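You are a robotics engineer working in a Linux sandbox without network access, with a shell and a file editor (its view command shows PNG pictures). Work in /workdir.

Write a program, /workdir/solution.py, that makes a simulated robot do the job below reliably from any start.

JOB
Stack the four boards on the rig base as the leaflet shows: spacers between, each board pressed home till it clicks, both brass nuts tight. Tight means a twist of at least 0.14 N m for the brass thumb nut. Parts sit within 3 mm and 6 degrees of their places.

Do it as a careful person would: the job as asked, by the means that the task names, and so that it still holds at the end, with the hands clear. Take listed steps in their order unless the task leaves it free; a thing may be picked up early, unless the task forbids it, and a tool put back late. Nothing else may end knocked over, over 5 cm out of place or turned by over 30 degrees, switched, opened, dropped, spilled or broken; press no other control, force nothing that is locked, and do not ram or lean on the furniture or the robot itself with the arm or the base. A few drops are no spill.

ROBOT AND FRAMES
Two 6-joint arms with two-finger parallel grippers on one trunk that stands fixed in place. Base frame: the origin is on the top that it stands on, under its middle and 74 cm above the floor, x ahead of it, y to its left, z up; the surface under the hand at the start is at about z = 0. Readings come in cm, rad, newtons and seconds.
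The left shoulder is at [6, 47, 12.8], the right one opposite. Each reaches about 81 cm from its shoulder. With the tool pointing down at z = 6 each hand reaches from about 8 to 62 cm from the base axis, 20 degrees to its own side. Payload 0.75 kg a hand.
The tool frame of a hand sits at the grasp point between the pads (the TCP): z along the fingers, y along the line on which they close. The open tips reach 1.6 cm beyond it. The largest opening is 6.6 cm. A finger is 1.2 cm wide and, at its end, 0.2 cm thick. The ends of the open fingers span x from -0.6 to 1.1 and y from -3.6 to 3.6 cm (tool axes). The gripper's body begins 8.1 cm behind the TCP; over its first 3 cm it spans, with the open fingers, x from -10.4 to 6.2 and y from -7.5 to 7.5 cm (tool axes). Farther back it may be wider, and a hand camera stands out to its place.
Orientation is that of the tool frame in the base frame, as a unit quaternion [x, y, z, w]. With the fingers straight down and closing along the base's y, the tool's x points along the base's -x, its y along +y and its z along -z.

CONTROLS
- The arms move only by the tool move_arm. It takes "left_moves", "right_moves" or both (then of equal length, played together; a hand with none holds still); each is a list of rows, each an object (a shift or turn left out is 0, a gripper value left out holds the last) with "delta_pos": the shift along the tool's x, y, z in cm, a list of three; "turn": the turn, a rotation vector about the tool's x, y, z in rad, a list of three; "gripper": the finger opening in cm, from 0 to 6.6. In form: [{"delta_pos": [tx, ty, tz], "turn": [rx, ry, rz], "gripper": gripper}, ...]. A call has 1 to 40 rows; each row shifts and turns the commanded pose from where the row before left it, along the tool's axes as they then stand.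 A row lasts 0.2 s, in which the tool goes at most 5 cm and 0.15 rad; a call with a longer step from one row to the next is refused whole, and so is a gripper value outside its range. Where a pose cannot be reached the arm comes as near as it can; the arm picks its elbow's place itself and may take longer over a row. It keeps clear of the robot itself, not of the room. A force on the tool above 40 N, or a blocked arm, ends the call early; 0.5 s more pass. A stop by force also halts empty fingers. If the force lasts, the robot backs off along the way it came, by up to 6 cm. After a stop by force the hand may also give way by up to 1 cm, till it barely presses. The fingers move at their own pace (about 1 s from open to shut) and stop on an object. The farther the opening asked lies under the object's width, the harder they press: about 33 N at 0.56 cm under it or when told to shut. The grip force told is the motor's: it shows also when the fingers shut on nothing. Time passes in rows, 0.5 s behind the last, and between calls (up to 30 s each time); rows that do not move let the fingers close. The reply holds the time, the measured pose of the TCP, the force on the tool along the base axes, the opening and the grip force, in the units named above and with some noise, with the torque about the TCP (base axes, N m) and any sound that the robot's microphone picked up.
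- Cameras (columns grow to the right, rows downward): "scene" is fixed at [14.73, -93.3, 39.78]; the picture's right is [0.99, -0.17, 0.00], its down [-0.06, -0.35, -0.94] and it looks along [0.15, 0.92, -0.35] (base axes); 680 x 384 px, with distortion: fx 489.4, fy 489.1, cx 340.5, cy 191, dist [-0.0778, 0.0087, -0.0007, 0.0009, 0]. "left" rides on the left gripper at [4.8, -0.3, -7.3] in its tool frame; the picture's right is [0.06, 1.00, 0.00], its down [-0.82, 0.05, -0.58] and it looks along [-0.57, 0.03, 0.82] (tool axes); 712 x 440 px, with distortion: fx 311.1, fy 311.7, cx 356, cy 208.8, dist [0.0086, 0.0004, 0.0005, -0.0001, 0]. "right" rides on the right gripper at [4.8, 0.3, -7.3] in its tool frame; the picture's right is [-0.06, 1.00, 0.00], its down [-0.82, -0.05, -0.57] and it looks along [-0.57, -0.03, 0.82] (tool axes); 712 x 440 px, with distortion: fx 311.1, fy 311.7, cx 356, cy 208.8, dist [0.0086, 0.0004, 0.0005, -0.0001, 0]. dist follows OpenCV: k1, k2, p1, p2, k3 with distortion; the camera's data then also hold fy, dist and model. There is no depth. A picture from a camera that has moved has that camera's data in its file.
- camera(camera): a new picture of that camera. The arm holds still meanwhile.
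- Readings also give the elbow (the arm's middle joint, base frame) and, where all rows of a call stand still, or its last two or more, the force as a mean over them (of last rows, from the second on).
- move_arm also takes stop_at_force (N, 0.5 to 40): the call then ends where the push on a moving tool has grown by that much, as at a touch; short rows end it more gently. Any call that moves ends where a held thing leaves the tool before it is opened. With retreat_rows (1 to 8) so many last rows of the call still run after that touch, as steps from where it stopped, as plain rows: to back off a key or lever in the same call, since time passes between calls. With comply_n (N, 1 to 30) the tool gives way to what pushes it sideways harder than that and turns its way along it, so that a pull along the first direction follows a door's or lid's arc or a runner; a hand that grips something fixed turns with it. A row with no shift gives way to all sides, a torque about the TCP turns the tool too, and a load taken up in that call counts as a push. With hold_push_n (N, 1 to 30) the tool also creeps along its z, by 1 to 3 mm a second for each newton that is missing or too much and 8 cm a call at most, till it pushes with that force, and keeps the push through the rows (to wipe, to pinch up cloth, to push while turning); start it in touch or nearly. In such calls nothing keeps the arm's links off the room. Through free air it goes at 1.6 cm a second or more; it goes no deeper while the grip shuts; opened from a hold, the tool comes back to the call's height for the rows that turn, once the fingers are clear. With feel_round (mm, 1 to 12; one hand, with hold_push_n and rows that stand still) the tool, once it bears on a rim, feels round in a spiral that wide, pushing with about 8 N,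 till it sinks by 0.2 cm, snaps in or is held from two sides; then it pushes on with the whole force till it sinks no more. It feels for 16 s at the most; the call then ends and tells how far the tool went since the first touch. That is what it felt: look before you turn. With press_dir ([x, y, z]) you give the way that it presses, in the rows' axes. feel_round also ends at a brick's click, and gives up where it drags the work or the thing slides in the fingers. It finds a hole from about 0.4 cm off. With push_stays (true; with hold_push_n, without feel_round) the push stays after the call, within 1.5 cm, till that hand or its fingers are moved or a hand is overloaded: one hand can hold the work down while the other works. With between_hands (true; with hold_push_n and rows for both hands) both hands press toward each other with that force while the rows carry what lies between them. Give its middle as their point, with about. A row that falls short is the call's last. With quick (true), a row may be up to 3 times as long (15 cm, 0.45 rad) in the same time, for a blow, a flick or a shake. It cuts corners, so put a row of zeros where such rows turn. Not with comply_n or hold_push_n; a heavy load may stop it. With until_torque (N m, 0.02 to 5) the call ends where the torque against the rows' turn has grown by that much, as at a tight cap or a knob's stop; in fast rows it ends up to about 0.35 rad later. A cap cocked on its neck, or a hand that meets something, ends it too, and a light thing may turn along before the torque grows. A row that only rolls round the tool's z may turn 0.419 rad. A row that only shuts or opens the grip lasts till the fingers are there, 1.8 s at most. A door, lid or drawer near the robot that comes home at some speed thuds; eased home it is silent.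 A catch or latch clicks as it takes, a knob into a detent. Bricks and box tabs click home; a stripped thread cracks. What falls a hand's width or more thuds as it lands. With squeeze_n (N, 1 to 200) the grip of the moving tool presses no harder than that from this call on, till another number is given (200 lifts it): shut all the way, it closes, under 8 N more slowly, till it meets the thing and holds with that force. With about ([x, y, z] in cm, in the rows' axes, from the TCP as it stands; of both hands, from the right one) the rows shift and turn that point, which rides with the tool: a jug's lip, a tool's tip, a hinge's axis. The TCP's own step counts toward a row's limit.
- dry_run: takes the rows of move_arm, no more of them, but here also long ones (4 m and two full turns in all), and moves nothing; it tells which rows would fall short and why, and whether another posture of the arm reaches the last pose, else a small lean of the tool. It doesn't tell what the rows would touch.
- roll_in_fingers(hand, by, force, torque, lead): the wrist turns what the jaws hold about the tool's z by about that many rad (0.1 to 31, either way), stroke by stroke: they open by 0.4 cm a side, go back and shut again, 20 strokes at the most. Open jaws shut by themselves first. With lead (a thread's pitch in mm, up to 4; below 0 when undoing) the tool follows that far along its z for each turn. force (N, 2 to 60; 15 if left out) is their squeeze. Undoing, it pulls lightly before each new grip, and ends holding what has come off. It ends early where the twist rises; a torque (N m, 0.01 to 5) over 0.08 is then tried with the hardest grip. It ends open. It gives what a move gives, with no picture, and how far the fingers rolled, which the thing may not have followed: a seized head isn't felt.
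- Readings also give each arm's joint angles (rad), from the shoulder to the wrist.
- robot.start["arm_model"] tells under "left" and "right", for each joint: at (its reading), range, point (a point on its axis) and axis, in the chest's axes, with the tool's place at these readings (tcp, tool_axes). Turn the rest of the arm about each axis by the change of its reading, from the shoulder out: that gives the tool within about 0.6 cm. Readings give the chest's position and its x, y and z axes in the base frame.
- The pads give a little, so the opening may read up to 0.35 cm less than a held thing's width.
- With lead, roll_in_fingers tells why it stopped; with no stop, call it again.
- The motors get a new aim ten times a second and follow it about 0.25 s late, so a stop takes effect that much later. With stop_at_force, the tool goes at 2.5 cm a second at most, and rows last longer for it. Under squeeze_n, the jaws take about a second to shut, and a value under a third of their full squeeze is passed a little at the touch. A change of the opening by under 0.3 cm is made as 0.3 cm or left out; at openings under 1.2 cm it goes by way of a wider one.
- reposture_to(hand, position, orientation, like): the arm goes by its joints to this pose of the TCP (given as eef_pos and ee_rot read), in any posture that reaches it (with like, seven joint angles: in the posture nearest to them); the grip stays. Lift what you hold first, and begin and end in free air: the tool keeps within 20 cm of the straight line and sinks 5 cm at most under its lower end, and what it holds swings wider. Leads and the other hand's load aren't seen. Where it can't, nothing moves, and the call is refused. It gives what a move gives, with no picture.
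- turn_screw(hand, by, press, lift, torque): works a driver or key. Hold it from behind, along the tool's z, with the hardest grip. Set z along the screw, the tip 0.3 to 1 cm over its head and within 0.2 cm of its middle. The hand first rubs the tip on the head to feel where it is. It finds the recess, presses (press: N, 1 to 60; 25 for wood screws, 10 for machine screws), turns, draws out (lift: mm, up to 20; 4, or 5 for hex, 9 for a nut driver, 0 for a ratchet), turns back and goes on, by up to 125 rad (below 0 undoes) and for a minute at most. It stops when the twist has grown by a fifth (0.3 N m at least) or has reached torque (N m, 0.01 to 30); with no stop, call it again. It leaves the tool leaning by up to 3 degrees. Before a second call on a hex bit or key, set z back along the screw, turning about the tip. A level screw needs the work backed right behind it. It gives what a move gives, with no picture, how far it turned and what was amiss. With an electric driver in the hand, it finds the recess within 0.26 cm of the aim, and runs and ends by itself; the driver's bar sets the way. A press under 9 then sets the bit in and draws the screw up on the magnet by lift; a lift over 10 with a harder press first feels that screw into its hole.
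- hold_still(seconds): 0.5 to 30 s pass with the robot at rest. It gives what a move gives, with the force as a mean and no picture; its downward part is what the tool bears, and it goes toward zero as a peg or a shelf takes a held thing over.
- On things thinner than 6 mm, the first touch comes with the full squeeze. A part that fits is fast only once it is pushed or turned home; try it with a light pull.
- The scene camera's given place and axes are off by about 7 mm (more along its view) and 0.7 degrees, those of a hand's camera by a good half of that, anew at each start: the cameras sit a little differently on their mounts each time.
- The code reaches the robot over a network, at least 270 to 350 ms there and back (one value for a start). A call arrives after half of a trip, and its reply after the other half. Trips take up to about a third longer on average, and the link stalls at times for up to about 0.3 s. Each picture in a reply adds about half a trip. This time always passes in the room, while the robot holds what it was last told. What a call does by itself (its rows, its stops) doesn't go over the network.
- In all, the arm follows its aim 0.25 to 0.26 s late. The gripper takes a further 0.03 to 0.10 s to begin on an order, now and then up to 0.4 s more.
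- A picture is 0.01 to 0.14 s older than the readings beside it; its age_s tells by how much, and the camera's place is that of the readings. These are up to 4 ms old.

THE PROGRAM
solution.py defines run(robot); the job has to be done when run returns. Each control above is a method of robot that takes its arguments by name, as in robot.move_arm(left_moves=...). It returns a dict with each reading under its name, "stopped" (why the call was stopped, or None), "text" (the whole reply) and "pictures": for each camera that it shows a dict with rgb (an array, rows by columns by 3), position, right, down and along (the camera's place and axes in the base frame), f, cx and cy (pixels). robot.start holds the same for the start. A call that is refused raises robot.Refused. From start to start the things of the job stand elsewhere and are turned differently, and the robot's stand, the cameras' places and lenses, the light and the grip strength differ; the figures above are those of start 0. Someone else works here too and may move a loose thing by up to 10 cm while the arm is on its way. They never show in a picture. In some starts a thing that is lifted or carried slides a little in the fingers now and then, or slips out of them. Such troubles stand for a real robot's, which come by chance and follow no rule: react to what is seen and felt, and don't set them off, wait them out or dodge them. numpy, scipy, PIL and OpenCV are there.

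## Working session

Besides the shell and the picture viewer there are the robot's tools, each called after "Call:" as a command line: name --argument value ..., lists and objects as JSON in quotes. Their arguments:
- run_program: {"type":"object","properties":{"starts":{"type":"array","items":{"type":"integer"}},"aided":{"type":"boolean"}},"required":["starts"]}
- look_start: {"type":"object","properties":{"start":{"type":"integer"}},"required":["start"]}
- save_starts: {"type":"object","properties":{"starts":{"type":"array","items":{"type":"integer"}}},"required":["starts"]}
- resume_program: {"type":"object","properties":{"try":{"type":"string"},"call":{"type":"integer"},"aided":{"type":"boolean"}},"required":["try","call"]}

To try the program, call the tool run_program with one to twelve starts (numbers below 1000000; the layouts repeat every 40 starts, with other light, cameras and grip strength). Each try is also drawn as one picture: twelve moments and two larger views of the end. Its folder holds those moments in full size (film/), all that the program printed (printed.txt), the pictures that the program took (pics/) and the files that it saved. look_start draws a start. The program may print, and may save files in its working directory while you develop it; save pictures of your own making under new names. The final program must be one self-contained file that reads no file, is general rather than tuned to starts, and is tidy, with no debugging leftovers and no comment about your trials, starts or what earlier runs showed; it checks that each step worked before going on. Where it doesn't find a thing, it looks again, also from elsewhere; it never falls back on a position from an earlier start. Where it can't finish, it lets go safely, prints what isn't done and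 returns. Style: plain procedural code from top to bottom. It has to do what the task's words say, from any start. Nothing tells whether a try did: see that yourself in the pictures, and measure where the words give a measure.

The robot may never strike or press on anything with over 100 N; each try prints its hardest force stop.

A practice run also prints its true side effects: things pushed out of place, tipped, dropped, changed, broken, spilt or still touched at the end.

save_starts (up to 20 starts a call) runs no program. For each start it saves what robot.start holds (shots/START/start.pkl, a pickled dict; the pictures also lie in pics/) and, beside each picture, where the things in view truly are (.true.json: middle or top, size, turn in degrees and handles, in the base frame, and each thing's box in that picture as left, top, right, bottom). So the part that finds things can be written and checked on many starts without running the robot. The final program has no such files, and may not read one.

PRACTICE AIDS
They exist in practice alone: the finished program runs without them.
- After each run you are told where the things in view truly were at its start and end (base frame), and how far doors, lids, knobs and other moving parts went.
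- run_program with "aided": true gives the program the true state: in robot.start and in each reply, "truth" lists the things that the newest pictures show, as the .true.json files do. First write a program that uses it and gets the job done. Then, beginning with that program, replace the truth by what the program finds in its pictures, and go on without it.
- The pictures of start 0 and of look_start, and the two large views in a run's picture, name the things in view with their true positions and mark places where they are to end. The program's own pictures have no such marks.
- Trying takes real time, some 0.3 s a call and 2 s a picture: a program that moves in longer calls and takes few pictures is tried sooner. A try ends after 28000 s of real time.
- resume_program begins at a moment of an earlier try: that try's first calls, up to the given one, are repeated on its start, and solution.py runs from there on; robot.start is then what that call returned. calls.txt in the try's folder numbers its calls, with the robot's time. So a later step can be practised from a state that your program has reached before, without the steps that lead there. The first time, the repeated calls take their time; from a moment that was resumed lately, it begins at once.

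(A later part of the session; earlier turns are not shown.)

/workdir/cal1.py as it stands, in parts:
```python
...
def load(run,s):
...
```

Call:
run_program --starts '[4500,4541,4582,4623,4664,4705,4746,4787,4828,4869,4910,4951]' --aided false

```text
start 4500: the program ran to its end; ended at 1043 s after 524 calls; force stops 0; side effects: none; picture: runs/068_start4500/film.png
truly, at the start (base frame, cm): nylon spacer middle [33.5, -12.1, 0.8], turned -75.0 degrees; nylon spacer middle [25.0, -30.0, 0.8], turned 91.0 degrees; nylon spacer middle [27.0, -12.6, 0.8], turned -119.0 degrees; nylon spacer middle [24.0, -43.7, 0.8], turned -108.0 degrees; green rig board middle [41.4, -42.2, 1.1], turned -95.0 degrees; red rig board middle [33.9, -1.4, 1.1], turned -91.0 degrees; blue rig board middle [32.8, -36.7, 1.1], turned -78.0 degrees; white rig board middle [44.5, -0.9, 1.1], turned -71.0 degrees; brass thumb nut middle [24.3, -19.7, 0.9], turned -66.0 degrees; brass thumb nut middle [23.6, -24.8, 0.9], turned -111.0 degrees; cage lid middle [28.0, 29.0, 11.5], turned -90.0 degrees; new card middle [28.0, 30.4, 6.6], turned -90.0 degrees; rig base middle [35.5, -22.0, 4.8], turned -90.0 degrees; program card middle [28.0, 27.6, 6.6], turned -90.0 degrees; thumb nut middle [28.0, 21.8, 11.4], turned -90.0 degrees; card cage middle [28.0, 29.0, 5.8], turned -90.0 degrees
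truly, at the end (base frame, cm): nylon spacer middle [34.9, -26.2, 2.6], turned 41.0 degrees; nylon spacer middle [34.9, -26.2, 7.7], turned 86.0 degrees; nylon spacer middle [34.9, -26.1, 6.0], turned -135.0 degrees; nylon spacer middle [34.9, -26.2, 4.3], turned 148.0 degrees; green rig board middle [35.5, -21.9, 3.5], turned -90.0 degrees; red rig board middle [35.5, -21.9, 5.2], turned -90.0 degrees; blue rig board middle [35.5, -21.9, 6.9], turned -90.0 degrees; white rig board middle [35.5, -21.9, 8.6], turned -90.0 degrees; brass thumb nut middle [34.9, -26.1, 9.5], turned -90.0 degrees; brass thumb nut middle [34.9, -17.7, 9.5], turned -150.0 degrees; cage lid middle [28.0, 29.0, 11.5], turned -90.0 degrees; new card middle [28.0, 30.4, 6.6], turned -90.0 degrees; rig base middle [35.5, -21.9, 4.8], turned -90.0 degrees; program card middle [28.0, 27.6, 6.6], turned -90.0 degrees; thumb nut middle [28.0, 21.8, 11.4], turned -90.0 degrees; card cage middle [28.0, 29.0, 5.8], turned -90.0 degrees
The green board left the fingers.
The nut on the right rod is tightened with a twist of 0.29 N m.
The nut on the left rod is tightened with a twist of 0.31 N m.
The four boards are stacked and clicked home, and both nuts are tight.

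start 4541: the program ran to its end; ended at 949 s after 516 calls; force stops 0; side effects: none; picture: runs/068_start4541/film.png
truly, at the start (base frame, cm): nylon spacer middle [17.8, -24.0, 0.8], turned -114.0 degrees; nylon spacer middle [28.8, -31.7, 0.8], turned 175.0 degrees; nylon spacer middle [28.9, -10.0, 0.8], turned -107.0 degrees; nylon spacer middle [26.4, -26.2, 0.8], turned -58.0 degrees; nylon spacer middle [16.9, -17.2, 0.8], turned -92.0 degrees; nylon spacer middle [17.8, -32.9, 0.8], turned -107.0 degrees; nylon spacer middle [26.0, -1.3, 0.8], turned -97.0 degrees; nylon spacer middle [20.1, -35.8, 0.8], turned -53.0 degrees; green rig board middle [41.1, -37.0, 1.1], turned -86.0 degrees; red rig board middle [35.5, -4.6, 1.1], turned -101.0 degrees; blue rig board middle [32.2, -41.9, 1.1], turned -100.0 degrees; white rig board middle [44.4, -8.2, 1.1], turned -84.0 degrees; brass thumb nut middle [27.3, -20.0, 0.9], turned -78.0 degrees; brass thumb nut middle [22.9, -21.5, 0.9], turned -104.0 degrees; red tray middle [28.3, 11.4, 1.3], turned -90.0 degrees; thumb nut middle [28.0, 21.8, 11.4], turned -90.0 degrees
truly, at the end (base frame, cm): nylon spacer middle [34.9, -26.2, 2.6], turned 154.0 degrees; nylon spacer middle [34.8, -17.7, 7.7], turned -177.0 degrees; nylon spacer middle [34.9, -26.2, 4.3], turned -87.0 degrees; nylon spacer middle [34.9, -26.1, 7.7], turned -161.0 degrees; nylon spacer middle [34.9, -26.2, 6.0], turned -152.0 degrees; nylon spacer middle [34.8, -17.7, 2.6], turned -163.0 degrees; green rig board middle [35.5, -21.9, 3.5], turned -90.0 degrees; red rig board middle [35.5, -21.9, 5.2], turned -90.0 degrees; blue rig board middle [35.5, -21.9, 6.9], turned -90.0 degrees; white rig board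 middle [35.5, -21.9, 8.6], turned -90.0 degrees; brass thumb nut middle [34.9, -26.1, 9.5], turned -98.0 degrees; brass thumb nut middle [34.9, -17.7, 9.5], turned -163.0 degrees; thumb nut middle [28.0, 36.2, 11.4], turned -90.0 degrees; cage lid middle [28.0, 29.0, 11.5], turned -90.0 degrees; card stand middle [27.0, 44.0, 2.2], turned -90.0 degrees; thumb nut middle [28.0, 21.8, 11.4], turned -90.0 degrees
The nut on the right rod is tightened with a twist of 0.32 N m.
The nut on the left rod is tightened with a twist of 0.24 N m.
The four boards are stacked and clicked home, and both nuts are tight.

start 4582: the program ran to its end; ended at 1159 s after 606 calls; force stops 0; side effects: none; picture: runs/068_start4582/film.png
truly, at the start (base frame, cm): nylon spacer middle [24.0, -12.9, 0.8], turned -103.0 degrees; nylon spacer middle [18.0, -22.9, 0.8], turned -67.0 degrees; nylon spacer middle [25.2, -9.3, 0.8], turned -98.0 degrees; nylon spacer middle [26.4, -32.6, 0.8], turned -92.0 degrees; nylon spacer middle [21.8, -8.2, 0.8], turned -60.0 degrees; nylon spacer middle [19.5, -38.4, 0.8], turned -75.0 degrees; nylon spacer middle [34.3, 3.4, 0.8], turned -66.0 degrees; nylon spacer middle [33.9, -47.7, 0.8], turned -144.0 degrees; green rig board middle [42.2, -40.9, 1.1], turned -110.0 degrees; red rig board middle [34.1, -6.8, 1.1], turned -111.0 degrees; blue rig board middle [32.7, -36.9, 1.1], turned -84.0 degrees; white rig board middle [46.6, -10.8, 1.1], turned -70.0 degrees; brass thumb nut middle [22.8, -20.0, 0.9], turned 180.0 degrees; brass thumb nut middle [26.5, -24.7, 0.9], turned -99.0 degrees; cage lid middle [28.0, 29.0, 11.5], turned -90.0 degrees; card cage middle [28.0, 29.0, 5.8], turned -90.0 degrees
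truly, at the end (base frame, cm): nylon spacer middle [34.7, -26.4, 4.3], turned 178.0 degrees; nylon spacer middle [34.6, -26.4, 2.6], turned -132.0 degrees; nylon spacer middle [34.7, -26.4, 7.7], turned -135.0 degrees; nylon spacer middle [34.7, -26.4, 6.0], turned -105.0 degrees; green rig board middle [35.3, -22.2, 3.5], turned -91.0 degrees; red rig board middle [35.3, -22.2, 5.2], turned -91.0 degrees; blue rig board middle [35.3, -22.2, 6.9], turned -91.0 degrees; white rig board middle [35.3, -22.2, 8.6], turned -91.0 degrees; brass thumb nut middle [34.8, -18.0, 9.5], turned 119.0 degrees; brass thumb nut middle [34.6, -26.4, 9.5], turned -112.0 degrees; cage lid middle [28.0, 29.0, 11.5], turned -90.0 degrees; card cage middle [28.0, 29.0, 5.8], turned -90.0 degrees; thumb nut middle [28.0, 21.8, 11.4], turned -90.0 degrees; rig base middle [35.3, -22.2, 4.8], turned -91.0 degrees; leaflet middle [64.0, 29.0, 13.3], turned -90.0 degrees; black cartridge middle [27.0, -67.6, 0.9], turned -84.0 degrees
The red board left the fingers.
The nut on the right rod is tightened with a twist of 0.33 N m.
The nut on the left rod is tightened with a twist of 0.39 N m.
The four boards are stacked and clicked home, and both nuts are tight.

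start 4623: the program ran to its end; ended at 1197 s after 611 calls; force stops 0; side effects: none; picture: runs/068_start4623/film.png
truly, at the start (base frame, cm): nylon spacer middle [27.6, -11.1, 0.8], turned -93.0 degrees; nylon spacer middle [21.1, -24.8, 0.8], turned -110.0 degrees; nylon spacer middle [18.6, -13.6, 0.8], turned 155.0 degrees; nylon spacer middle [26.6, -36.1, 0.8], turned -143.0 degrees; nylon spacer middle [21.4, -3.8, 0.8], turned -64.0 degrees; nylon spacer middle [17.2, -32.0, 0.8], turned -92.0 degrees; nylon spacer middle [16.3, -7.7, 0.8], turned 146.0 degrees; nylon spacer middle [24.5, -47.6, 0.8], turned -95.0 degrees; green rig board middle [41.7, -35.9, 1.1], turned -100.0 degrees; red rig board middle [33.0, -8.2, 1.1], turned -89.0 degrees; blue rig board middle [32.3, -39.3, 1.1], turned -87.0 degrees; white rig board middle [43.0, -3.2, 1.1], turned -72.0 degrees; brass thumb nut middle [22.7, -17.2, 0.9], turned -94.0 degrees; brass thumb nut middle [25.0, -24.9, 0.9], turned -85.0 degrees; red tray middle [28.3, 11.4, 1.3], turned -90.0 degrees; thumb nut middle [28.0, 21.8, 11.4], turned -90.0 degrees
truly, at the end (base frame, cm): nylon spacer middle [34.9, -17.8, 2.6], turned -88.0 degrees; nylon spacer middle [34.6, -26.2, 6.0], turned -156.0 degrees; nylon spacer middle [34.6, -26.2, 2.6], turned -180.0 degrees; nylon spacer middle [34.6, -26.2, 4.3], turned -94.0 degrees; green rig board middle [35.3, -22.0, 3.5], turned -92.0 degrees; red rig board middle [35.3, -22.0, 5.2], turned -92.0 degrees; blue rig board middle [35.3, -22.0, 6.9], turned -92.0 degrees; white rig board middle [35.3, -22.0, 8.6], turned -92.0 degrees; brass thumb nut middle [34.6, -26.2, 9.5], turned -159.0 degrees; brass thumb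 nut middle [34.9, -17.8, 9.5], turned -114.0 degrees; thumb nut middle [28.0, 36.2, 11.4], turned -90.0 degrees; cage lid middle [28.0, 29.0, 11.5], turned -90.0 degrees; new card middle [28.0, 30.4, 6.6], turned -90.0 degrees; program card middle [28.0, 27.6, 6.6], turned -90.0 degrees; thumb nut middle [28.0, 21.8, 11.4], turned -90.0 degrees; serial card middle [28.0, 24.8, 6.6], turned -90.0 degrees
The nut on the right rod is tightened with a twist of 0.26 N m.
The nut on the left rod is tightened with a twist of 0.27 N m.
The four boards are stacked and clicked home, and both nuts are tight.

start 4664: the program ran to its end; ended at 596 s after 327 calls; force stops 0; side effects: none; picture: runs/068_start4664/film.png
truly, at the start (base frame, cm): nylon spacer middle [24.0, -11.8, 0.8], turned -80.0 degrees; nylon spacer middle [22.1, -19.6, 0.8], turned -125.0 degrees; nylon spacer middle [16.7, -10.5, 0.8], turned -118.0 degrees; nylon spacer middle [12.8, -25.2, 0.8], turned -116.0 degrees; nylon spacer middle [12.3, -9.9, 0.8], turned -175.0 degrees; nylon spacer middle [28.1, -46.1, 0.8], turned -116.0 degrees; nylon spacer middle [15.6, -3.2, 0.8], turned -102.0 degrees; nylon spacer middle [11.2, -31.1, 0.8], turned -113.0 degrees; green rig board middle [37.4, -38.8, 1.1], turned -80.0 degrees; red rig board middle [27.9, -4.6, 1.1], turned -89.0 degrees; blue rig board middle [27.9, -36.5, 1.1], turned -93.0 degrees; white rig board middle [36.5, -4.0, 1.1], turned -100.0 degrees; brass thumb nut middle [16.4, -24.1, 0.9], turned -81.0 degrees; brass thumb nut middle [22.5, -26.6, 0.9], turned -103.0 degrees; thumb nut middle [23.0, 36.2, 11.4], turned -90.0 degrees; cage lid middle [23.0, 29.0, 11.5], turned -90.0 degrees
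truly, at the end (base frame, cm): nylon spacer middle [24.8, -27.7, 0.6], turned -33.0 degrees; nylon spacer middle [29.9, -26.2, 6.0], turned 179.0 degrees; nylon spacer middle [29.9, -26.2, 7.7], turned 106.0 degrees; green rig board middle [30.5, -22.0, 3.5], turned -90.0 degrees; red rig board middle [30.5, -22.0, 5.2], turned -90.0 degrees; blue rig board middle [30.5, -22.0, 6.9], turned -90.0 degrees; white rig board middle [36.5, -4.0, 1.1], turned -100.0 degrees; brass thumb nut middle [16.4, -24.1, 0.9], turned -81.0 degrees; brass thumb nut middle [22.5, -26.6, 0.9], turned -104.0 degrees; thumb nut middle [23.0, 36.2, 11.4], turned -90.0 degrees; rig base middle [30.5, -22.0, 4.8], turned -90.0 degrees; cage lid middle [23.0, 29.0, 11.5], turned -90.0 degrees; card stand middle [22.0, 44.0, 2.2], turned -90.0 degrees; leaflet middle [59.0, 29.0, 13.3], turned -90.0 degrees; leaflet middle [52.8, -29.9, 13.3], turned -89.0 degrees; program card middle [23.0, 27.6, 6.6], turned -90.0 degrees
Stopped, because the arm was stopped on its way. Not done: spacer on the left rod, white board, nut on the right rod, nut on the left rod

start 4705: the program ran to its end; ended at 1195 s after 609 calls; force stops 0; side effects: none; picture: runs/068_start4705/film.png
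truly, at the start (base frame, cm): nylon spacer middle [27.8, -6.6, 0.8], turned -56.0 degrees; nylon spacer middle [20.9, -20.0, 0.8], turned -74.0 degrees; nylon spacer middle [19.1, -9.0, 0.8], turned 101.0 degrees; nylon spacer middle [21.6, -26.7, 0.8], turned -103.0 degrees; nylon spacer middle [39.0, -0.4, 0.8], turned -58.0 degrees; nylon spacer middle [25.8, -28.7, 0.8], turned -97.0 degrees; nylon spacer middle [23.6, 3.5, 0.8], turned -80.0 degrees; nylon spacer middle [31.6, -37.0, 0.8], turned -78.0 degrees; green rig board middle [41.0, -27.9, 1.1], turned -89.0 degrees; red rig board middle [32.3, 8.5, 1.1], turned -97.0 degrees; blue rig board middle [32.4, -26.7, 1.1], turned 101.0 degrees; white rig board middle [43.5, 7.8, 1.1], turned -84.0 degrees; brass thumb nut middle [25.7, -10.1, 0.9], turned -87.0 degrees; brass thumb nut middle [22.9, -15.5, 0.9], turned -106.0 degrees; rig base middle [35.5, -12.0, 4.8], turned -90.0 degrees; red tray middle [28.3, 21.4, 1.3], turned -90.0 degrees
truly, at the end (base frame, cm): nylon spacer middle [34.7, -16.4, 7.7], turned -55.0 degrees; nylon spacer middle [34.7, -16.4, 6.0], turned -130.0 degrees; nylon spacer middle [34.7, -16.4, 2.6], turned -93.0 degrees; nylon spacer middle [34.7, -16.4, 4.3], turned -90.0 degrees; green rig board middle [35.2, -12.2, 3.5], turned -89.0 degrees; red rig board middle [35.2, -12.2, 5.2], turned -89.0 degrees; blue rig board middle [35.2, -12.2, 6.9], turned -89.0 degrees; white rig board middle [35.2, -12.2, 8.6], turned -89.0 degrees; brass thumb nut middle [34.7, -16.4, 9.5], turned -89.0 degrees; brass thumb nut middle [34.5, -8.0, 9.5], turned -156.0 degrees; card cage middle [28.0, 39.0, 5.8], turned -90.0 degrees; red tray middle [28.3, 21.4, 1.3], turned -90.0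 degrees; black cartridge middle [27.0, -57.6, 0.9], turned -84.0 degrees; rig base middle [35.2, -12.2, 4.8], turned -89.0 degrees; pink chip case middle [26.7, -65.4, 1.0], turned -95.0 degrees; leaflet middle [64.0, 39.0, 13.3], turned -90.0 degrees
The nut on the right rod is tightened with a twist of 0.30 N m.
The nut on the left rod is tightened with a twist of 0.26 N m.
The four boards are stacked and clicked home, and both nuts are tight.

start 4746: the program ran to its end; ended at 953 s after 485 calls; force stops 0; side effects: none; picture: runs/068_start4746/film.png
truly, at the start (base frame, cm): nylon spacer middle [21.6, -22.9, 0.8], turned -113.0 degrees; nylon spacer middle [18.4, -23.2, 0.8], turned -54.0 degrees; nylon spacer middle [21.2, -19.6, 0.8], turned -102.0 degrees; nylon spacer middle [16.7, -30.2, 0.8], turned -58.0 degrees; nylon spacer middle [29.3, -12.5, 0.8], turned -132.0 degrees; nylon spacer middle [12.4, -30.2, 0.8], turned -120.0 degrees; nylon spacer middle [14.2, -10.6, 0.8], turned -107.0 degrees; nylon spacer middle [20.5, -35.1, 0.8], turned -110.0 degrees; green rig board middle [43.6, -39.4, 1.1], turned -116.0 degrees; red rig board middle [33.6, -4.5, 1.1], turned -99.0 degrees; blue rig board middle [33.8, -38.8, 1.1], turned -92.0 degrees; white rig board middle [44.4, -3.6, 1.1], turned -62.0 degrees; brass thumb nut middle [26.0, -20.9, 0.9], turned -180.0 degrees; brass thumb nut middle [26.9, -25.4, 0.9], turned -100.0 degrees; thumb nut middle [28.0, 36.2, 11.4], turned -90.0 degrees; card stand middle [27.0, 44.0, 2.2], turned -90.0 degrees
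truly, at the end (base frame, cm): nylon spacer middle [34.9, -26.1, 2.6], turned -157.0 degrees; nylon spacer middle [34.9, -26.1, 4.3], turned -162.0 degrees; nylon spacer middle [34.9, -26.1, 6.0], turned -114.0 degrees; nylon spacer middle [34.9, -26.1, 7.7], turned -179.0 degrees; green rig board middle [35.5, -21.9, 3.5], turned -90.0 degrees; red rig board middle [35.5, -21.9, 5.2], turned -89.0 degrees; blue rig board middle [35.5, -21.9, 6.9], turned -89.0 degrees; white rig board middle [35.5, -21.9, 8.6], turned -89.0 degrees; brass thumb nut middle [34.9, -17.7, 9.5], turned 166.0 degrees; brass thumb nut middle [34.9, -26.1, 9.5], turned -109.0 degrees; thumb nut middle [28.0, 36.2, 11.4], turned -90.0 degrees; card stand middle [27.0, 44.0, 2.2], turned -90.0 degrees; cage lid middle [28.0, 29.0, 11.5], turned -90.0 degrees; card cage middle [28.0, 29.0, 5.8], turned -90.0 degrees; thumb nut middle [28.0, 21.8, 11.4], turned -90.0 degrees; rig base middle [35.5, -21.9, 4.8], turned -90.0 degrees
The nut on the right rod is tightened with a twist of 0.30 N m.
The nut on the left rod is tightened with a twist of 0.24 N m.
The four boards are stacked and clicked home, and both nuts are tight.

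start 4787: the program ran to its end; ended at 1000 s after 527 calls; force stops 0; side effects: none; picture: runs/068_start4787/film.png
truly, at the start (base frame, cm): nylon spacer middle [18.1, -13.2, 0.8], turned -116.0 degrees; nylon spacer middle [27.6, -22.7, 0.8], turned -123.0 degrees; nylon spacer middle [17.1, -7.9, 0.8], turned -117.0 degrees; nylon spacer middle [17.4, -24.9, 0.8], turned 171.0 degrees; nylon spacer middle [22.2, 6.7, 0.8], turned 64.0 degrees; nylon spacer middle [13.7, -20.4, 0.8], turned -61.0 degrees; nylon spacer middle [23.5, -1.9, 0.8], turned -110.0 degrees; nylon spacer middle [16.8, -31.7, 0.8], turned -72.0 degrees; green rig board middle [45.1, -25.5, 1.1], turned -87.0 degrees; red rig board middle [34.2, 4.9, 1.1], turned -86.0 degrees; blue rig board middle [33.5, -32.8, 1.1], turned -120.0 degrees; white rig board middle [42.0, 5.5, 1.1], turned -94.0 degrees; brass thumb nut middle [25.7, -7.9, 0.9], turned -94.0 degrees; brass thumb nut middle [26.4, -12.3, 0.9], turned -95.0 degrees; rig base middle [35.5, -12.0, 4.8], turned -90.0 degrees; red tray middle [28.3, 21.4, 1.3], turned -90.0 degrees
truly, at the end (base frame, cm): nylon spacer middle [34.9, -16.2, 2.6], turned -176.0 degrees; nylon spacer middle [34.9, -16.1, 7.7], turned 173.0 degrees; nylon spacer middle [34.9, -16.1, 6.0], turned 108.0 degrees; nylon spacer middle [34.9, -16.2, 4.3], turned -1.0 degrees; green rig board middle [35.5, -12.0, 3.5], turned -90.0 degrees; red rig board middle [35.5, -12.0, 5.2], turned -90.0 degrees; blue rig board middle [35.5, -12.0, 6.9], turned -90.0 degrees; white rig board middle [35.5, -12.0, 8.6], turned -90.0 degrees; brass thumb nut middle [34.9, -16.2, 9.5], turned -79.0 degrees; brass thumb nut middle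 [34.9, -7.8, 9.5], turned -90.0 degrees; thumb nut middle [28.0, 46.2, 11.4], turned -90.0 degrees; cage lid middle [28.0, 39.0, 11.5], turned -90.0 degrees; card cage middle [28.0, 39.0, 5.8], turned -90.0 degrees; card stand middle [27.0, 54.0, 2.2], turned -90.0 degrees; red tray middle [28.3, 21.4, 1.3], turned -90.0 degrees; black cartridge middle [27.0, -57.6, 0.9], turned -84.0 degrees
The nut on the right rod is tightened with a twist of 0.42 N m.
The nut on the left rod is tightened with a twist of 0.35 N m.
The four boards are stacked and clicked home, and both nuts are tight.

start 4828: the program ran to its end; ended at 1005 s after 519 calls; force stops 0; side effects: none; picture: runs/068_start4828/film.png
truly, at the start (base frame, cm): nylon spacer middle [20.3, -13.1, 0.8], turned -85.0 degrees; nylon spacer middle [21.0, -25.9, 0.8], turned -91.0 degrees; nylon spacer middle [18.7, -18.1, 0.8], turned -80.0 degrees; nylon spacer middle [19.2, -29.3, 0.8], turned -106.0 degrees; nylon spacer middle [20.6, -6.0, 0.8], turned -140.0 degrees; nylon spacer middle [13.9, -31.3, 0.8], turned -113.0 degrees; nylon spacer middle [20.1, 0.5, 0.8], turned -63.0 degrees; nylon spacer middle [21.8, -39.8, 0.8], turned -55.0 degrees; green rig board middle [41.7, -36.1, 1.1], turned -87.0 degrees; red rig board middle [32.1, -4.7, 1.1], turned -100.0 degrees; blue rig board middle [31.4, -39.0, 1.1], turned -93.0 degrees; white rig board middle [43.4, -7.9, 1.1], turned -89.0 degrees; brass thumb nut middle [23.1, -21.0, 0.9], turned -90.0 degrees; brass thumb nut middle [27.5, -17.1, 0.9], turned -102.0 degrees; red tray middle [28.3, 11.4, 1.3], turned -90.0 degrees; thumb nut middle [28.0, 21.8, 11.4], turned -90.0 degrees
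truly, at the end (base frame, cm): nylon spacer middle [35.0, -26.1, 4.3], turned -98.0 degrees; nylon spacer middle [34.9, -26.1, 6.0], turned -158.0 degrees; green rig board middle [35.5, -21.9, 3.5], turned -90.0 degrees; red rig board middle [35.5, -21.9, 5.2], turned -90.0 degrees; blue rig board middle [35.5, -21.9, 6.9], turned -90.0 degrees; white rig board middle [35.5, -21.9, 8.6], turned -90.0 degrees; brass thumb nut middle [34.9, -26.1, 9.5], turned -150.0 degrees; brass thumb nut middle [35.0, -17.7, 9.5], turned -90.0 degrees; cage lid middle [28.0, 29.0, 11.5], turned -90.0 degrees; thumb nut middle [28.0, 21.8, 11.4], turned -90.0 degrees; card cage middle [28.0, 29.0, 5.8], turned -90.0 degrees; rig base middle [35.5, -21.9, 4.8], turned -90.0 degrees; red tray middle [28.3, 11.4, 1.3], turned -90.0 degrees; black cartridge middle [27.0, -67.6, 0.9], turned -84.0 degrees; leaflet middle [64.0, 29.0, 13.3], turned -90.0 degrees; leaflet middle [60.9, -19.3, 13.3], turned -100.0 degrees
The nut on the right rod is tightened with a twist of 0.48 N m.
The nut on the left rod is tightened with a twist of 0.39 N m.
The four boards are stacked and clicked home, and both nuts are tight.

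start 4869: the program ran to its end; ended at 969 s after 506 calls; force stops 0; side effects: none; picture: runs/068_start4869/film.png
truly, at the start (base frame, cm): nylon spacer middle [17.8, -21.2, 0.8], turned -98.0 degrees; nylon spacer middle [28.2, -21.1, 0.8], turned -91.0 degrees; nylon spacer middle [19.2, -10.6, 0.8], turned -58.0 degrees; nylon spacer middle [20.8, -31.3, 0.8], turned 105.0 degrees; nylon spacer middle [24.1, -9.3, 0.8], turned 34.0 degrees; nylon spacer middle [22.2, -39.9, 0.8], turned -59.0 degrees; nylon spacer middle [25.2, 1.2, 0.8], turned -87.0 degrees; nylon spacer middle [26.9, -47.4, 0.8], turned -80.0 degrees; green rig board middle [41.6, -40.8, 1.1], turned -90.0 degrees; red rig board middle [32.0, -4.9, 1.1], turned -93.0 degrees; blue rig board middle [33.6, -38.9, 1.1], turned -94.0 degrees; white rig board middle [42.0, -6.9, 1.1], turned -91.0 degrees; brass thumb nut middle [20.7, -16.9, 0.9], turned -176.0 degrees; brass thumb nut middle [23.8, -26.3, 0.9], turned -88.0 degrees; thumb nut middle [28.0, 36.2, 11.4], turned -90.0 degrees; card stand middle [27.0, 44.0, 2.2], turned -90.0 degrees
truly, at the end (base frame, cm): nylon spacer middle [34.9, -26.2, 7.7], turned -131.0 degrees; nylon spacer middle [34.9, -26.2, 6.0], turned 55.0 degrees; nylon spacer middle [34.9, -26.2, 4.3], turned -32.0 degrees; nylon spacer middle [34.9, -26.1, 2.6], turned -83.0 degrees; green rig board middle [35.5, -21.9, 3.5], turned -90.0 degrees; red rig board middle [35.5, -21.9, 5.2], turned -90.0 degrees; blue rig board middle [35.5, -21.9, 6.9], turned -90.0 degrees; white rig board middle [35.5, -21.9, 8.6], turned -90.0 degrees; brass thumb nut middle [34.9, -17.8, 9.5], turned 106.0 degrees; brass thumb nut middle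 [34.9, -26.2, 9.5], turned -126.0 degrees; thumb nut middle [28.0, 36.2, 11.4], turned -90.0 degrees; card stand middle [27.0, 44.0, 2.2], turned -90.0 degrees; cage lid middle [28.0, 29.0, 11.5], turned -90.0 degrees; card cage middle [28.0, 29.0, 5.8], turned -90.0 degrees; thumb nut middle [28.0, 21.8, 11.4], turned -90.0 degrees; rig base middle [35.5, -21.9, 4.8], turned -90.0 degrees
The nut on the right rod is tightened with a twist of 0.37 N m.
The nut on the left rod is tightened with a twist of 0.38 N m.
The four boards are stacked and clicked home, and both nuts are tight.

start 4910: the program ran to its end; ended at 1014 s after 527 calls; force stops 0; side effects: none; picture: runs/068_start4910/film.png
truly, at the start (base frame, cm): nylon spacer middle [13.8, -17.8, 0.8], turned -70.0 degrees; nylon spacer middle [22.4, -30.0, 0.8], turned -54.0 degrees; nylon spacer middle [18.3, -11.1, 0.8], turned -88.0 degrees; nylon spacer middle [11.1, -27.8, 0.8], turned -70.0 degrees; nylon spacer middle [18.4, -6.5, 0.8], turned -44.0 degrees; nylon spacer middle [16.8, -30.4, 0.8], turned -76.0 degrees; nylon spacer middle [13.6, -36.1, 0.8], turned -85.0 degrees; green rig board middle [38.0, -37.7, 1.1], turned -72.0 degrees; red rig board middle [27.1, -7.5, 1.1], turned -91.0 degrees; blue rig board middle [28.4, -42.4, 1.1], turned -81.0 degrees; white rig board middle [37.6, -7.1, 1.1], turned -66.0 degrees; brass thumb nut middle [18.4, -18.0, 0.9], turned -75.0 degrees; brass thumb nut middle [16.4, -24.9, 0.9], turned -102.0 degrees; thumb nut middle [23.0, 36.2, 11.4], turned -90.0 degrees; processor card middle [23.0, 33.2, 6.6], turned -90.0 degrees; cage lid middle [23.0, 29.0, 11.5], turned -90.0 degrees
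truly, at the end (base frame, cm): nylon spacer middle [29.8, -26.0, 4.3], turned -99.0 degrees; nylon spacer middle [29.8, -26.0, 7.7], turned -153.0 degrees; nylon spacer middle [29.8, -26.0, 6.0], turned -139.0 degrees; green rig board middle [30.5, -21.8, 3.5], turned -90.0 degrees; red rig board middle [30.5, -21.8, 5.2], turned -91.0 degrees; blue rig board middle [30.5, -21.8, 6.9], turned -91.0 degrees; white rig board middle [30.5, -21.8, 8.6], turned -91.0 degrees; brass thumb nut middle [29.9, -26.0, 9.5], turned -122.0 degrees; brass thumb nut middle [29.9, -17.6, 9.5], turned -168.0 degrees; thumb nut middle [23.0, 36.2, 11.4], turned -90.0 degrees; processor card middle [23.0, 33.2, 6.6], turned -90.0 degrees; cage lid middle [23.0, 29.0, 11.5], turned -90.0 degrees; rig base middle [30.5, -21.8, 4.8], turned -90.0 degrees; card stand middle [22.0, 44.0, 2.2], turned -90.0 degrees; new card middle [23.0, 30.4, 6.6], turned -90.0 degrees; leaflet middle [59.0, 29.0, 13.3], turned -90.0 degrees
The nut on the right rod is tightened with a twist of 0.27 N m.
The nut on the left rod is tightened with a twist of 0.33 N m.
The four boards are stacked and clicked home, and both nuts are tight.

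start 4951: the program ran to its end; ended at 1237 s after 630 calls; force stops 0; side effects: none; picture: runs/068_start4951/film.png
truly, at the start (base frame, cm): nylon spacer middle [14.2, -25.1, 0.8], turned -122.0 degrees; nylon spacer middle [26.6, -31.7, 0.8], turned -19.0 degrees; nylon spacer middle [16.9, -11.3, 0.8], turned -97.0 degrees; nylon spacer middle [21.2, -27.4, 0.8], turned 166.0 degrees; nylon spacer middle [14.5, -6.6, 0.8], turned -108.0 degrees; nylon spacer middle [17.8, -38.3, 0.8], turned 119.0 degrees; nylon spacer middle [14.0, -13.3, 0.8], turned -102.0 degrees; nylon spacer middle [21.8, -45.9, 0.8], turned -116.0 degrees; green rig board middle [36.9, -37.4, 1.1], turned -77.0 degrees; red rig board middle [27.8, -5.0, 1.1], turned -97.0 degrees; blue rig board middle [27.5, -40.4, 1.1], turned -93.0 degrees; white rig board middle [39.7, -1.8, 1.1], turned -77.0 degrees; brass thumb nut middle [16.2, -19.2, 0.9], turned -99.0 degrees; brass thumb nut middle [20.8, -23.1, 0.9], turned 171.0 degrees; thumb nut middle [23.0, 36.2, 11.4], turned -90.0 degrees; cage lid middle [23.0, 29.0, 11.5], turned -90.0 degrees
truly, at the end (base frame, cm): nylon spacer middle [28.8, -26.4, 6.0], turned 132.0 degrees; nylon spacer middle [28.9, -26.4, 7.7], turned -170.0 degrees; nylon spacer middle [28.8, -26.4, 4.3], turned 90.0 degrees; nylon spacer middle [28.9, -26.4, 2.6], turned -117.0 degrees; green rig board middle [29.2, -22.2, 3.5], turned -86.0 degrees; red rig board middle [29.2, -22.2, 5.2], turned -86.0 degrees; blue rig board middle [29.2, -22.2, 6.9], turned -86.0 degrees; white rig board middle [29.2, -22.2, 8.6], turned -86.0 degrees; brass thumb nut middle [28.9, -26.4, 9.5], turned -165.0 degrees; brass thumb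 nut middle [28.3, -18.1, 9.5], turned 150.0 degrees; thumb nut middle [23.0, 36.2, 11.4], turned -90.0 degrees; rig base middle [29.2, -22.2, 4.8], turned -86.0 degrees; cage lid middle [23.0, 29.0, 11.5], turned -90.0 degrees; card stand middle [22.0, 44.0, 2.2], turned -90.0 degrees; leaflet middle [59.0, 29.0, 13.3], turned -90.0 degrees; thumb nut middle [23.0, 21.8, 11.4], turned -90.0 degrees
The nut on the right rod is tightened with a twist of 0.39 N m.
The nut on the left rod is tightened with a twist of 0.26 N m.
The four boards are stacked and clicked home, and both nuts are tight.
```

```bash
cd /workdir; ls runs/068_start4664 runs/068_start4664/pics | head -20; tail -32 runs/068_start4664/calls.txt | cut -c1-420
```

```text
runs/068_start4664:
calls.txt
film
film.png
pics
printed.txt
solution.py

runs/068_start4664/pics:
000_left.json
000_left.png
000_right.json
000_right.png
000_scene.json
000_scene.png
002_right.json
002_right.png
005_right.json
005_right.png
007_right.json
296 519.5 s move_arm
297 519.8 s camera
298 524.5 s move_arm
299 524.8 s camera
300 529.3 s move_arm
301 529.6 s camera
302 533.9 s move_arm
303 534.3 s camera
304 539.0 s move_arm
305 539.3 s camera
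306 542.7 s move_arm
307 543.0 s camera
308 547.4 s move_arm
309 547.7 s camera
310 551.6 s move_arm
311 551.9 s camera
312 556.9 s move_arm
313 557.2 s camera
314 559.6 s move_arm
315 559.9 s camera
316 563.9 s move_arm
317 564.2 s camera
318 573.8 s move_arm
319 575.5 s move_arm
320 577.7 s move_arm
321 579.3 s move_arm
322 581.8 s move_arm
323 583.5 s move_arm
324 585.9 s move_arm
325 587.5 s move_arm
326 594.2 s move_arm
327 595.6 s move_arm
```

View /workdir/runs/068_start4664/film.png

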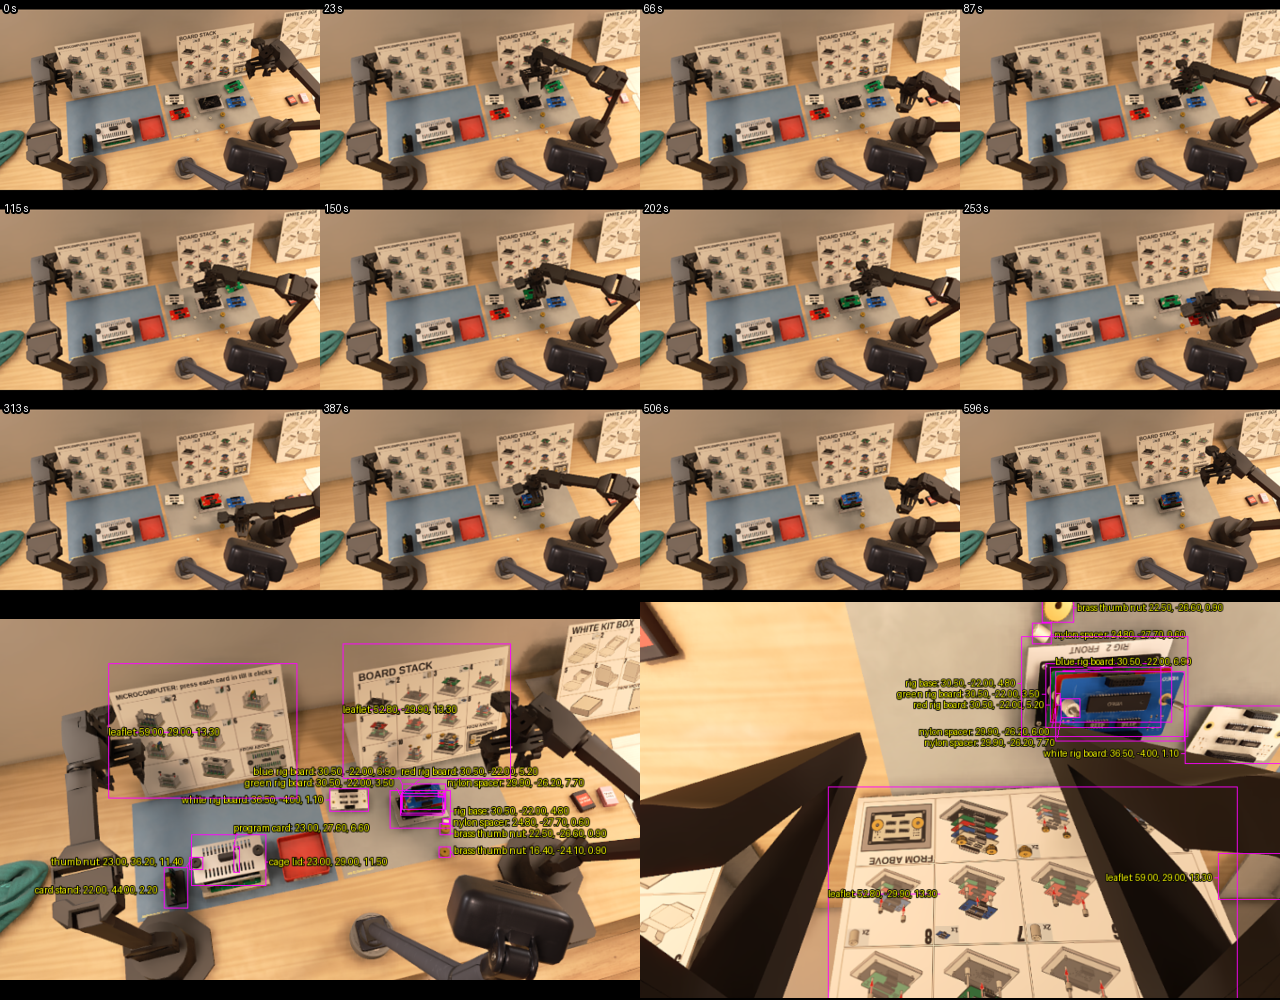

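```bash
cd /workdir && cat tmp/rebuild.py | head -60; cat tmp/picmont.py; python3 - <<'EOF'
import json,glob
for f in sorted(glob.glob('runs/068_start4664/pics/*_right.json')):
    d=json.load(open(f)); print(f[-14:-11], [round(x,1) for x in d['position']], [round(x,2) for x in d['along']])
EOF
```

```text
"""Rebuild the calibration of a run of the final file from its saved pictures."""
import sys; sys.path.insert(0,'/workdir')
import dev; from dev import *
dev.trace = lambda *a: None
def rebuild(run, openings={}):
    start = pickle.load(open(f'/workdir/shots/{run.split("start")[1]}/start.pkl', 'rb'))
    class R: pass
    R.start = start; begin(R)
    ns = sorted(int(os.path.basename(f)[:3]) for f in glob.glob(f'/workdir/runs/{run}/pics/*_right.json'))[1:]
    def view_of(n):
        v = json.load(open(f'/workdir/runs/{run}/pics/{n:03d}_right.json'))
        v['rgb'] = cv2.imread(f'/workdir/runs/{run}/pics/{n:03d}_right.png')[:, :, ::-1].astype(np.float32)
        v['given'] = cam_of(v); keep = S['numbers']; S['numbers'] = np.zeros(18)
        q = joints_for(v['given'] @ inverse(S['mount'])); S['numbers'] = keep
        v['links'] = link_data(q if q is not None else S['q']); v['opening'] = openings.get(n, 6.6); v['n'] = n
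        v['camera'] = true_camera(v, S['numbers']); v['tool'] = correction(v['links'], S['numbers']) @ v['given'] @ inverse(S['mount'])
        v['clear'] = clear_of_fingers(v, 5 if S['calibrated'] else 22); return v
    it = iter(ns); dev.fly = lambda *a: None; dev.look = lambda robot: view_of(next(it))
    calibrate(None)
    return view_of, ns
import sys, glob
from PIL import Image, ImageDraw
run, ns = sys.argv[1], [int(n) for n in sys.argv[2:]]
cols = 3 if len(ns) <= 12 else 5
W = 1600 // cols; H = W * 440 // 712
out = Image.new('RGB', (cols * W, -(-len(ns) // cols) * H))
for k, n in enumerate(ns):
    im = Image.open(f'runs/{run}/pics/{n:03d}_right.png').convert('RGB').resize((W, H), Image.LANCZOS)
    ImageDraw.Draw(im).text((4, 4), f'{n}', fill=(255, 255, 0))
    out.paste(im, (k % cols * W, k // cols * H))
out.save('tmp/m1.png')
000 [23.6, -38.2, 33.4] [0.56, -0.04, -0.83]
002 [23.3, -20.0, 30.9] [0.57, -0.04, -0.82]
005 [22.7, -22.2, 22.6] [0.54, -0.03, -0.84]
007 [12.3, -24.3, 18.7] [0.86, 0.06, -0.51]
010 [22.1, -13.9, 20.2] [0.45, -0.54, -0.71]
012 [30.6, -5.1, 18.8] [-0.08, -0.84, -0.54]
015 [30.0, -18.3, 22.4] [-0.06, -0.38, -0.92]
018 [31.1, -22.5, 22.9] [0.18, 0.0, -0.98]
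020 [25.0, -27.6, 21.5] [0.4, 0.41, -0.82]
023 [31.7, -41.6, 18.4] [0.01, 0.92, -0.4]
025 [30.9, -27.5, 21.4] [-0.01, 0.49, -0.87]
028 [37.5, -25.8, 21.4] [-0.5, 0.34, -0.8]
030 [30.9, -19.7, 22.9] [-0.01, 0.12, -0.99]
033 [23.9, -29.1, 33.8] [0.33, 0.36, -0.87]
036 [15.6, -29.4, 31.6] [0.28, 0.5, -0.82]
038 [16.9, -16.0, 31.0] [0.19, 0.53, -0.83]
041 [12.2, -39.2, 31.3] [0.34, 0.48, -0.81]
043 [24.4, -46.4, 14.3] [0.56, 0.01, -0.83]
053 [25.7, -25.9, 20.1] [0.55, -0.03, -0.83]
065 [24.4, -26.4, 21.5] [0.56, -0.01, -0.83]
068 [16.0, -13.9, 14.1] [0.17, 0.54, -0.82]
078 [25.3, -17.6, 20.7] [0.54, -0.01, -0.84]
087 [24.5, -17.9, 21.5] [0.55, -0.02, -0.84]
090 [38.8, -46.2, 15.4] [-0.07, 0.61, -0.79]
098 [11.8, -29.9, 28.0] [0.02, 0.56, -0.83]
101 [30.3, -26.4, 20.1] [0.02, 0.59, -0.81]
105 [30.1, -26.3, 17.2] [0.03, 0.59, -0.81]
111 [30.8, -26.9, 21.3] [0.01, 0.59, -0.8]
122 [15.0, -6.5, 14.2] [0.14, 0.55, -0.82]
130 [25.4, -26.1, 20.6] [0.54, -0.0, -0.84]
144 [24.9, -26.4, 21.6] [0.56, -0.01, -0.83]
146 [18.5, -19.7, 14.4] [0.55, -0.01, -0.83]
154 [25.4, -17.5, 20.5] [0.55, -0.02, -0.84]
164 [25.0, -17.9, 21.6] [0.55, -0.02, -0.83]
167 [28.2, -12.1, 15.8] [-0.0, 0.58, -0.81]
174 [11.9, -30.3, 28.5] [0.01, 0.59, -0.81]
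177 [30.1, -26.4, 19.7] [0.02, 0.59, -0.81]
181 [30.2, -26.3, 17.1] [0.02, 0.59, -0.81]
187 [30.8, -26.4, 21.5] [0.02, 0.59, -0.8]
197 [11.2, -28.5, 14.4] [0.3, 0.49, -0.82]
205 [25.2, -25.7, 20.2] [0.54, -0.0, -0.84]
213 [25.5, -26.2, 21.5] [0.55, -0.02, -0.83]
216 [10.4, -33.0, 14.7] [0.17, 0.46, -0.87]
223 [26.6, -17.4, 20.9] [0.45, -0.02, -0.89]
234 [25.3, -18.2, 21.5] [0.56, -0.01, -0.83]
236 [27.3, -43.9, 15.8] [0.06, 0.6, -0.8]
244 [11.9, -30.0, 28.3] [0.02, 0.57, -0.82]
246 [30.2, -26.1, 19.9] [0.0, 0.58, -0.81]
257 [30.0, -26.5, 15.3] [0.03, 0.59, -0.8]
263 [30.7, -25.8, 21.3] [0.01, 0.59, -0.81]
275 [11.9, -13.3, 14.2] [0.12, 0.55, -0.82]
283 [25.4, -26.0, 20.6] [0.55, -0.01, -0.84]
292 [25.8, -26.4, 21.5] [0.55, -0.02, -0.83]
294 [24.1, -15.4, 14.5] [0.06, 0.57, -0.82]
303 [21.4, -17.8, 31.5] [0.26, 0.51, -0.82]
306 [21.4, -17.8, 31.6] [0.26, 0.51, -0.82]
308 [21.1, -17.6, 31.7] [0.26, 0.51, -0.82]
310 [16.6, -15.9, 31.3] [0.18, 0.53, -0.83]
312 [24.4, -9.7, 31.3] [0.23, 0.51, -0.82]
314 [31.6, -18.6, 31.4] [0.38, 0.43, -0.82]
316 [15.2, -29.6, 31.5] [0.28, 0.52, -0.81]
318 [23.4, -30.6, 31.4] [0.4, 0.39, -0.83]
321 [33.9, -10.4, 31.6] [0.34, 0.45, -0.83]
323 [13.7, -6.3, 31.1] [0.1, 0.56, -0.82]
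325 [9.2, -26.5, 31.8] [0.08, 0.58, -0.81]
327 [20.9, -2.6, 26.2] [0.2, 0.6, -0.78]
329 [38.7, -23.9, 30.9] [0.45, 0.35, -0.82]
331 [29.8, -3.9, 27.0] [0.31, 0.56, -0.76]
334 [11.6, -39.3, 31.1] [0.35, 0.48, -0.8]
336 [39.2, -12.9, 25.7] [0.44, 0.46, -0.77]
338 [20.6, -39.1, 31.5] [0.51, 0.28, -0.81]
340 [31.2, -36.3, 31.1] [0.51, 0.22, -0.83]
342 [7.8, -39.7, 27.2] [0.13, 0.56, -0.82]
344 [18.8, -45.0, 31.3] [0.55, 0.1, -0.83]
347 [41.9, -36.7, 31.6] [0.55, 0.16, -0.82]
349 [16.0, -45.3, 25.9] [0.41, 0.08, -0.91]
351 [31.7, -45.4, 31.4] [0.55, 0.04, -0.83]
353 [23.2, -48.9, 31.4] [0.57, -0.06, -0.82]
355 [38.0, -45.7, 31.2] [0.56, 0.02, -0.83]
357 [14.5, -52.3, 25.9] [0.36, -0.2, -0.91]
359 [19.4, -52.4, 31.5] [0.52, -0.21, -0.83]
362 [20.4, -32.3, 31.2] [0.41, 0.39, -0.83]
```

```bash
cd /workdir && python3 tmp/picmont.py 068_start4664 292 294 303 306 308 310 316 318 362; ls runs/068_start4664/film; sed -n 255,297p runs/068_start4664/calls.txt | tr '\n' ';'
```

```text
00_0s.png
01_23s.png
02_66s.png
03_87s.png
04_115s.png
05_150s.png
06_202s.png
07_253s.png
08_313s.png
09_387s.png
10_506s.png
11_596s.png
255 440.6 s move_arm;256 441.8 s move_arm;257 443.4 s move_arm;258 444.9 s move_arm;259 446.9 s move_arm;260 448.3 s move_arm;261 449.7 s move_arm;262 452.2 s move_arm;263 452.5 s camera;264 454.8 s move_arm;265 455.1 s camera;266 457.4 s move_arm;267 457.7 s camera;268 460.7 s move_arm;269 461.0 s camera;270 464.0 s move_arm;271 464.3 s camera;272 467.5 s move_arm;273 467.8 s camera;274 472.2 s move_arm;275 472.5 s camera;276 475.5 s move_arm;277 475.8 s camera;278 479.2 s move_arm;279 479.6 s camera;280 483.5 s move_arm;281 483.9 s camera;282 487.8 s move_arm;283 488.1 s camera;284 492.3 s move_arm;285 492.6 s camera;286 497.3 s move_arm;287 497.6 s camera;288 501.5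 s move_arm;289 501.8 s camera;290 506.4 s move_arm;291 506.7 s camera;292 511.4 s move_arm;293 511.8 s camera;294 516.1 s move_arm;295 516.4 s camera;296 519.5 s move_arm;297 519.8 s camera;
```

View /workdir/tmp/m1.png

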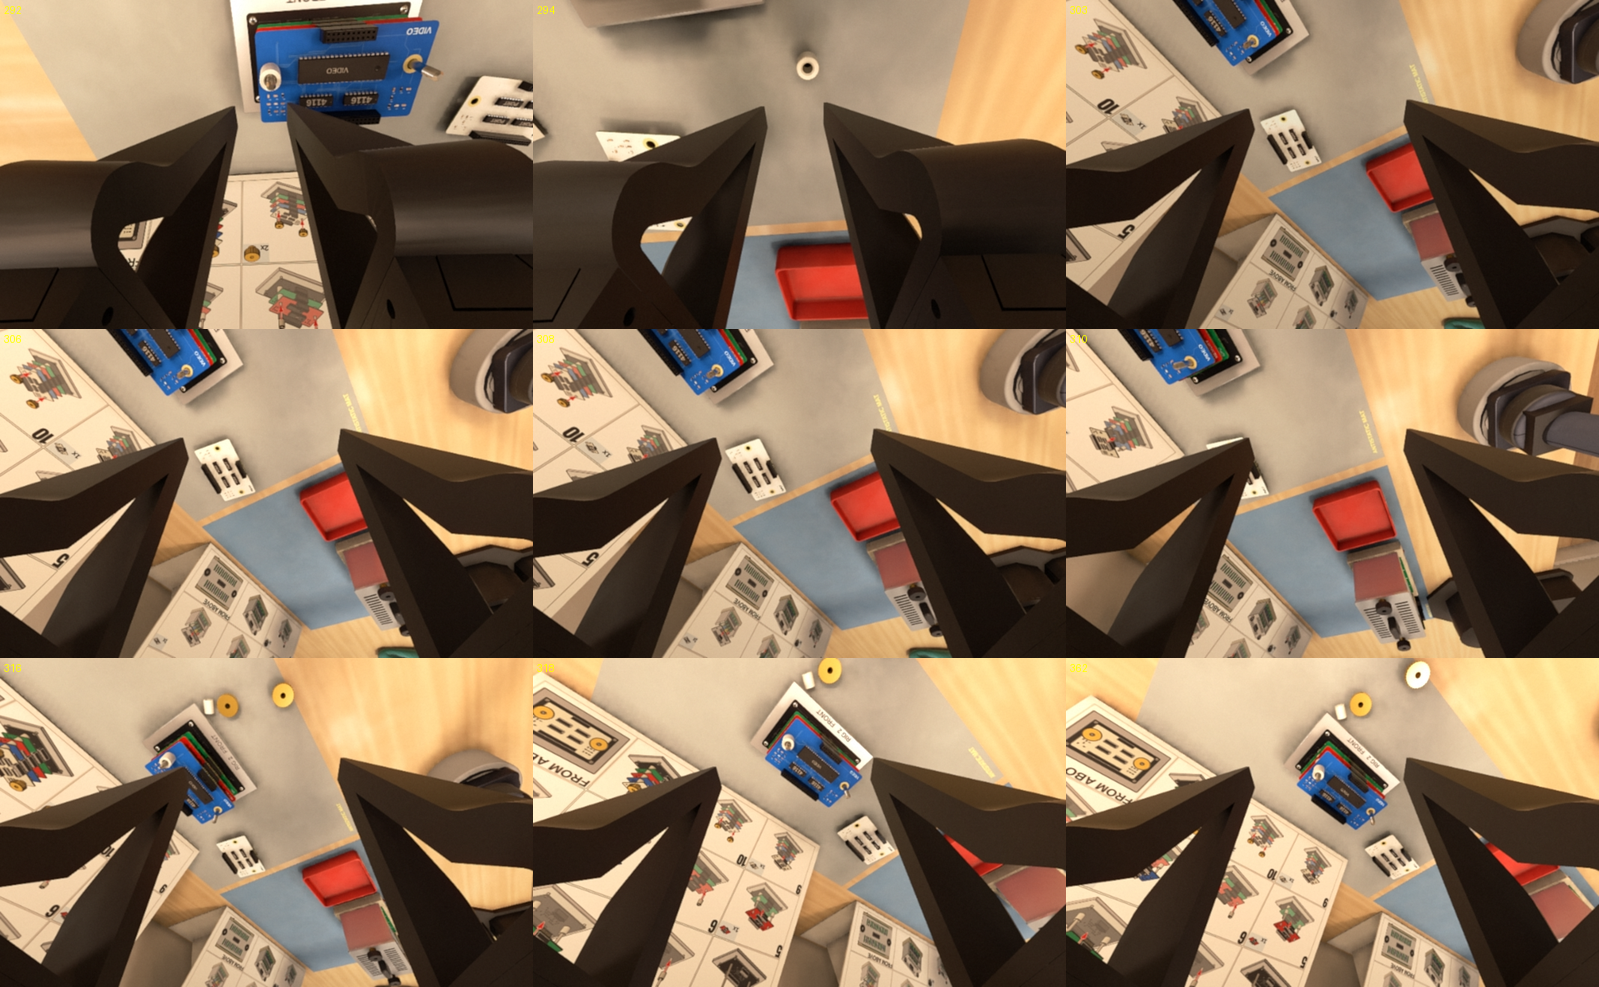

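Call:
save_starts --starts '[4664]'

```text
shots/4664: start.pkl, pics/000_scene.true.json, pics/000_right.true.json, pics/000_left.true.json
```

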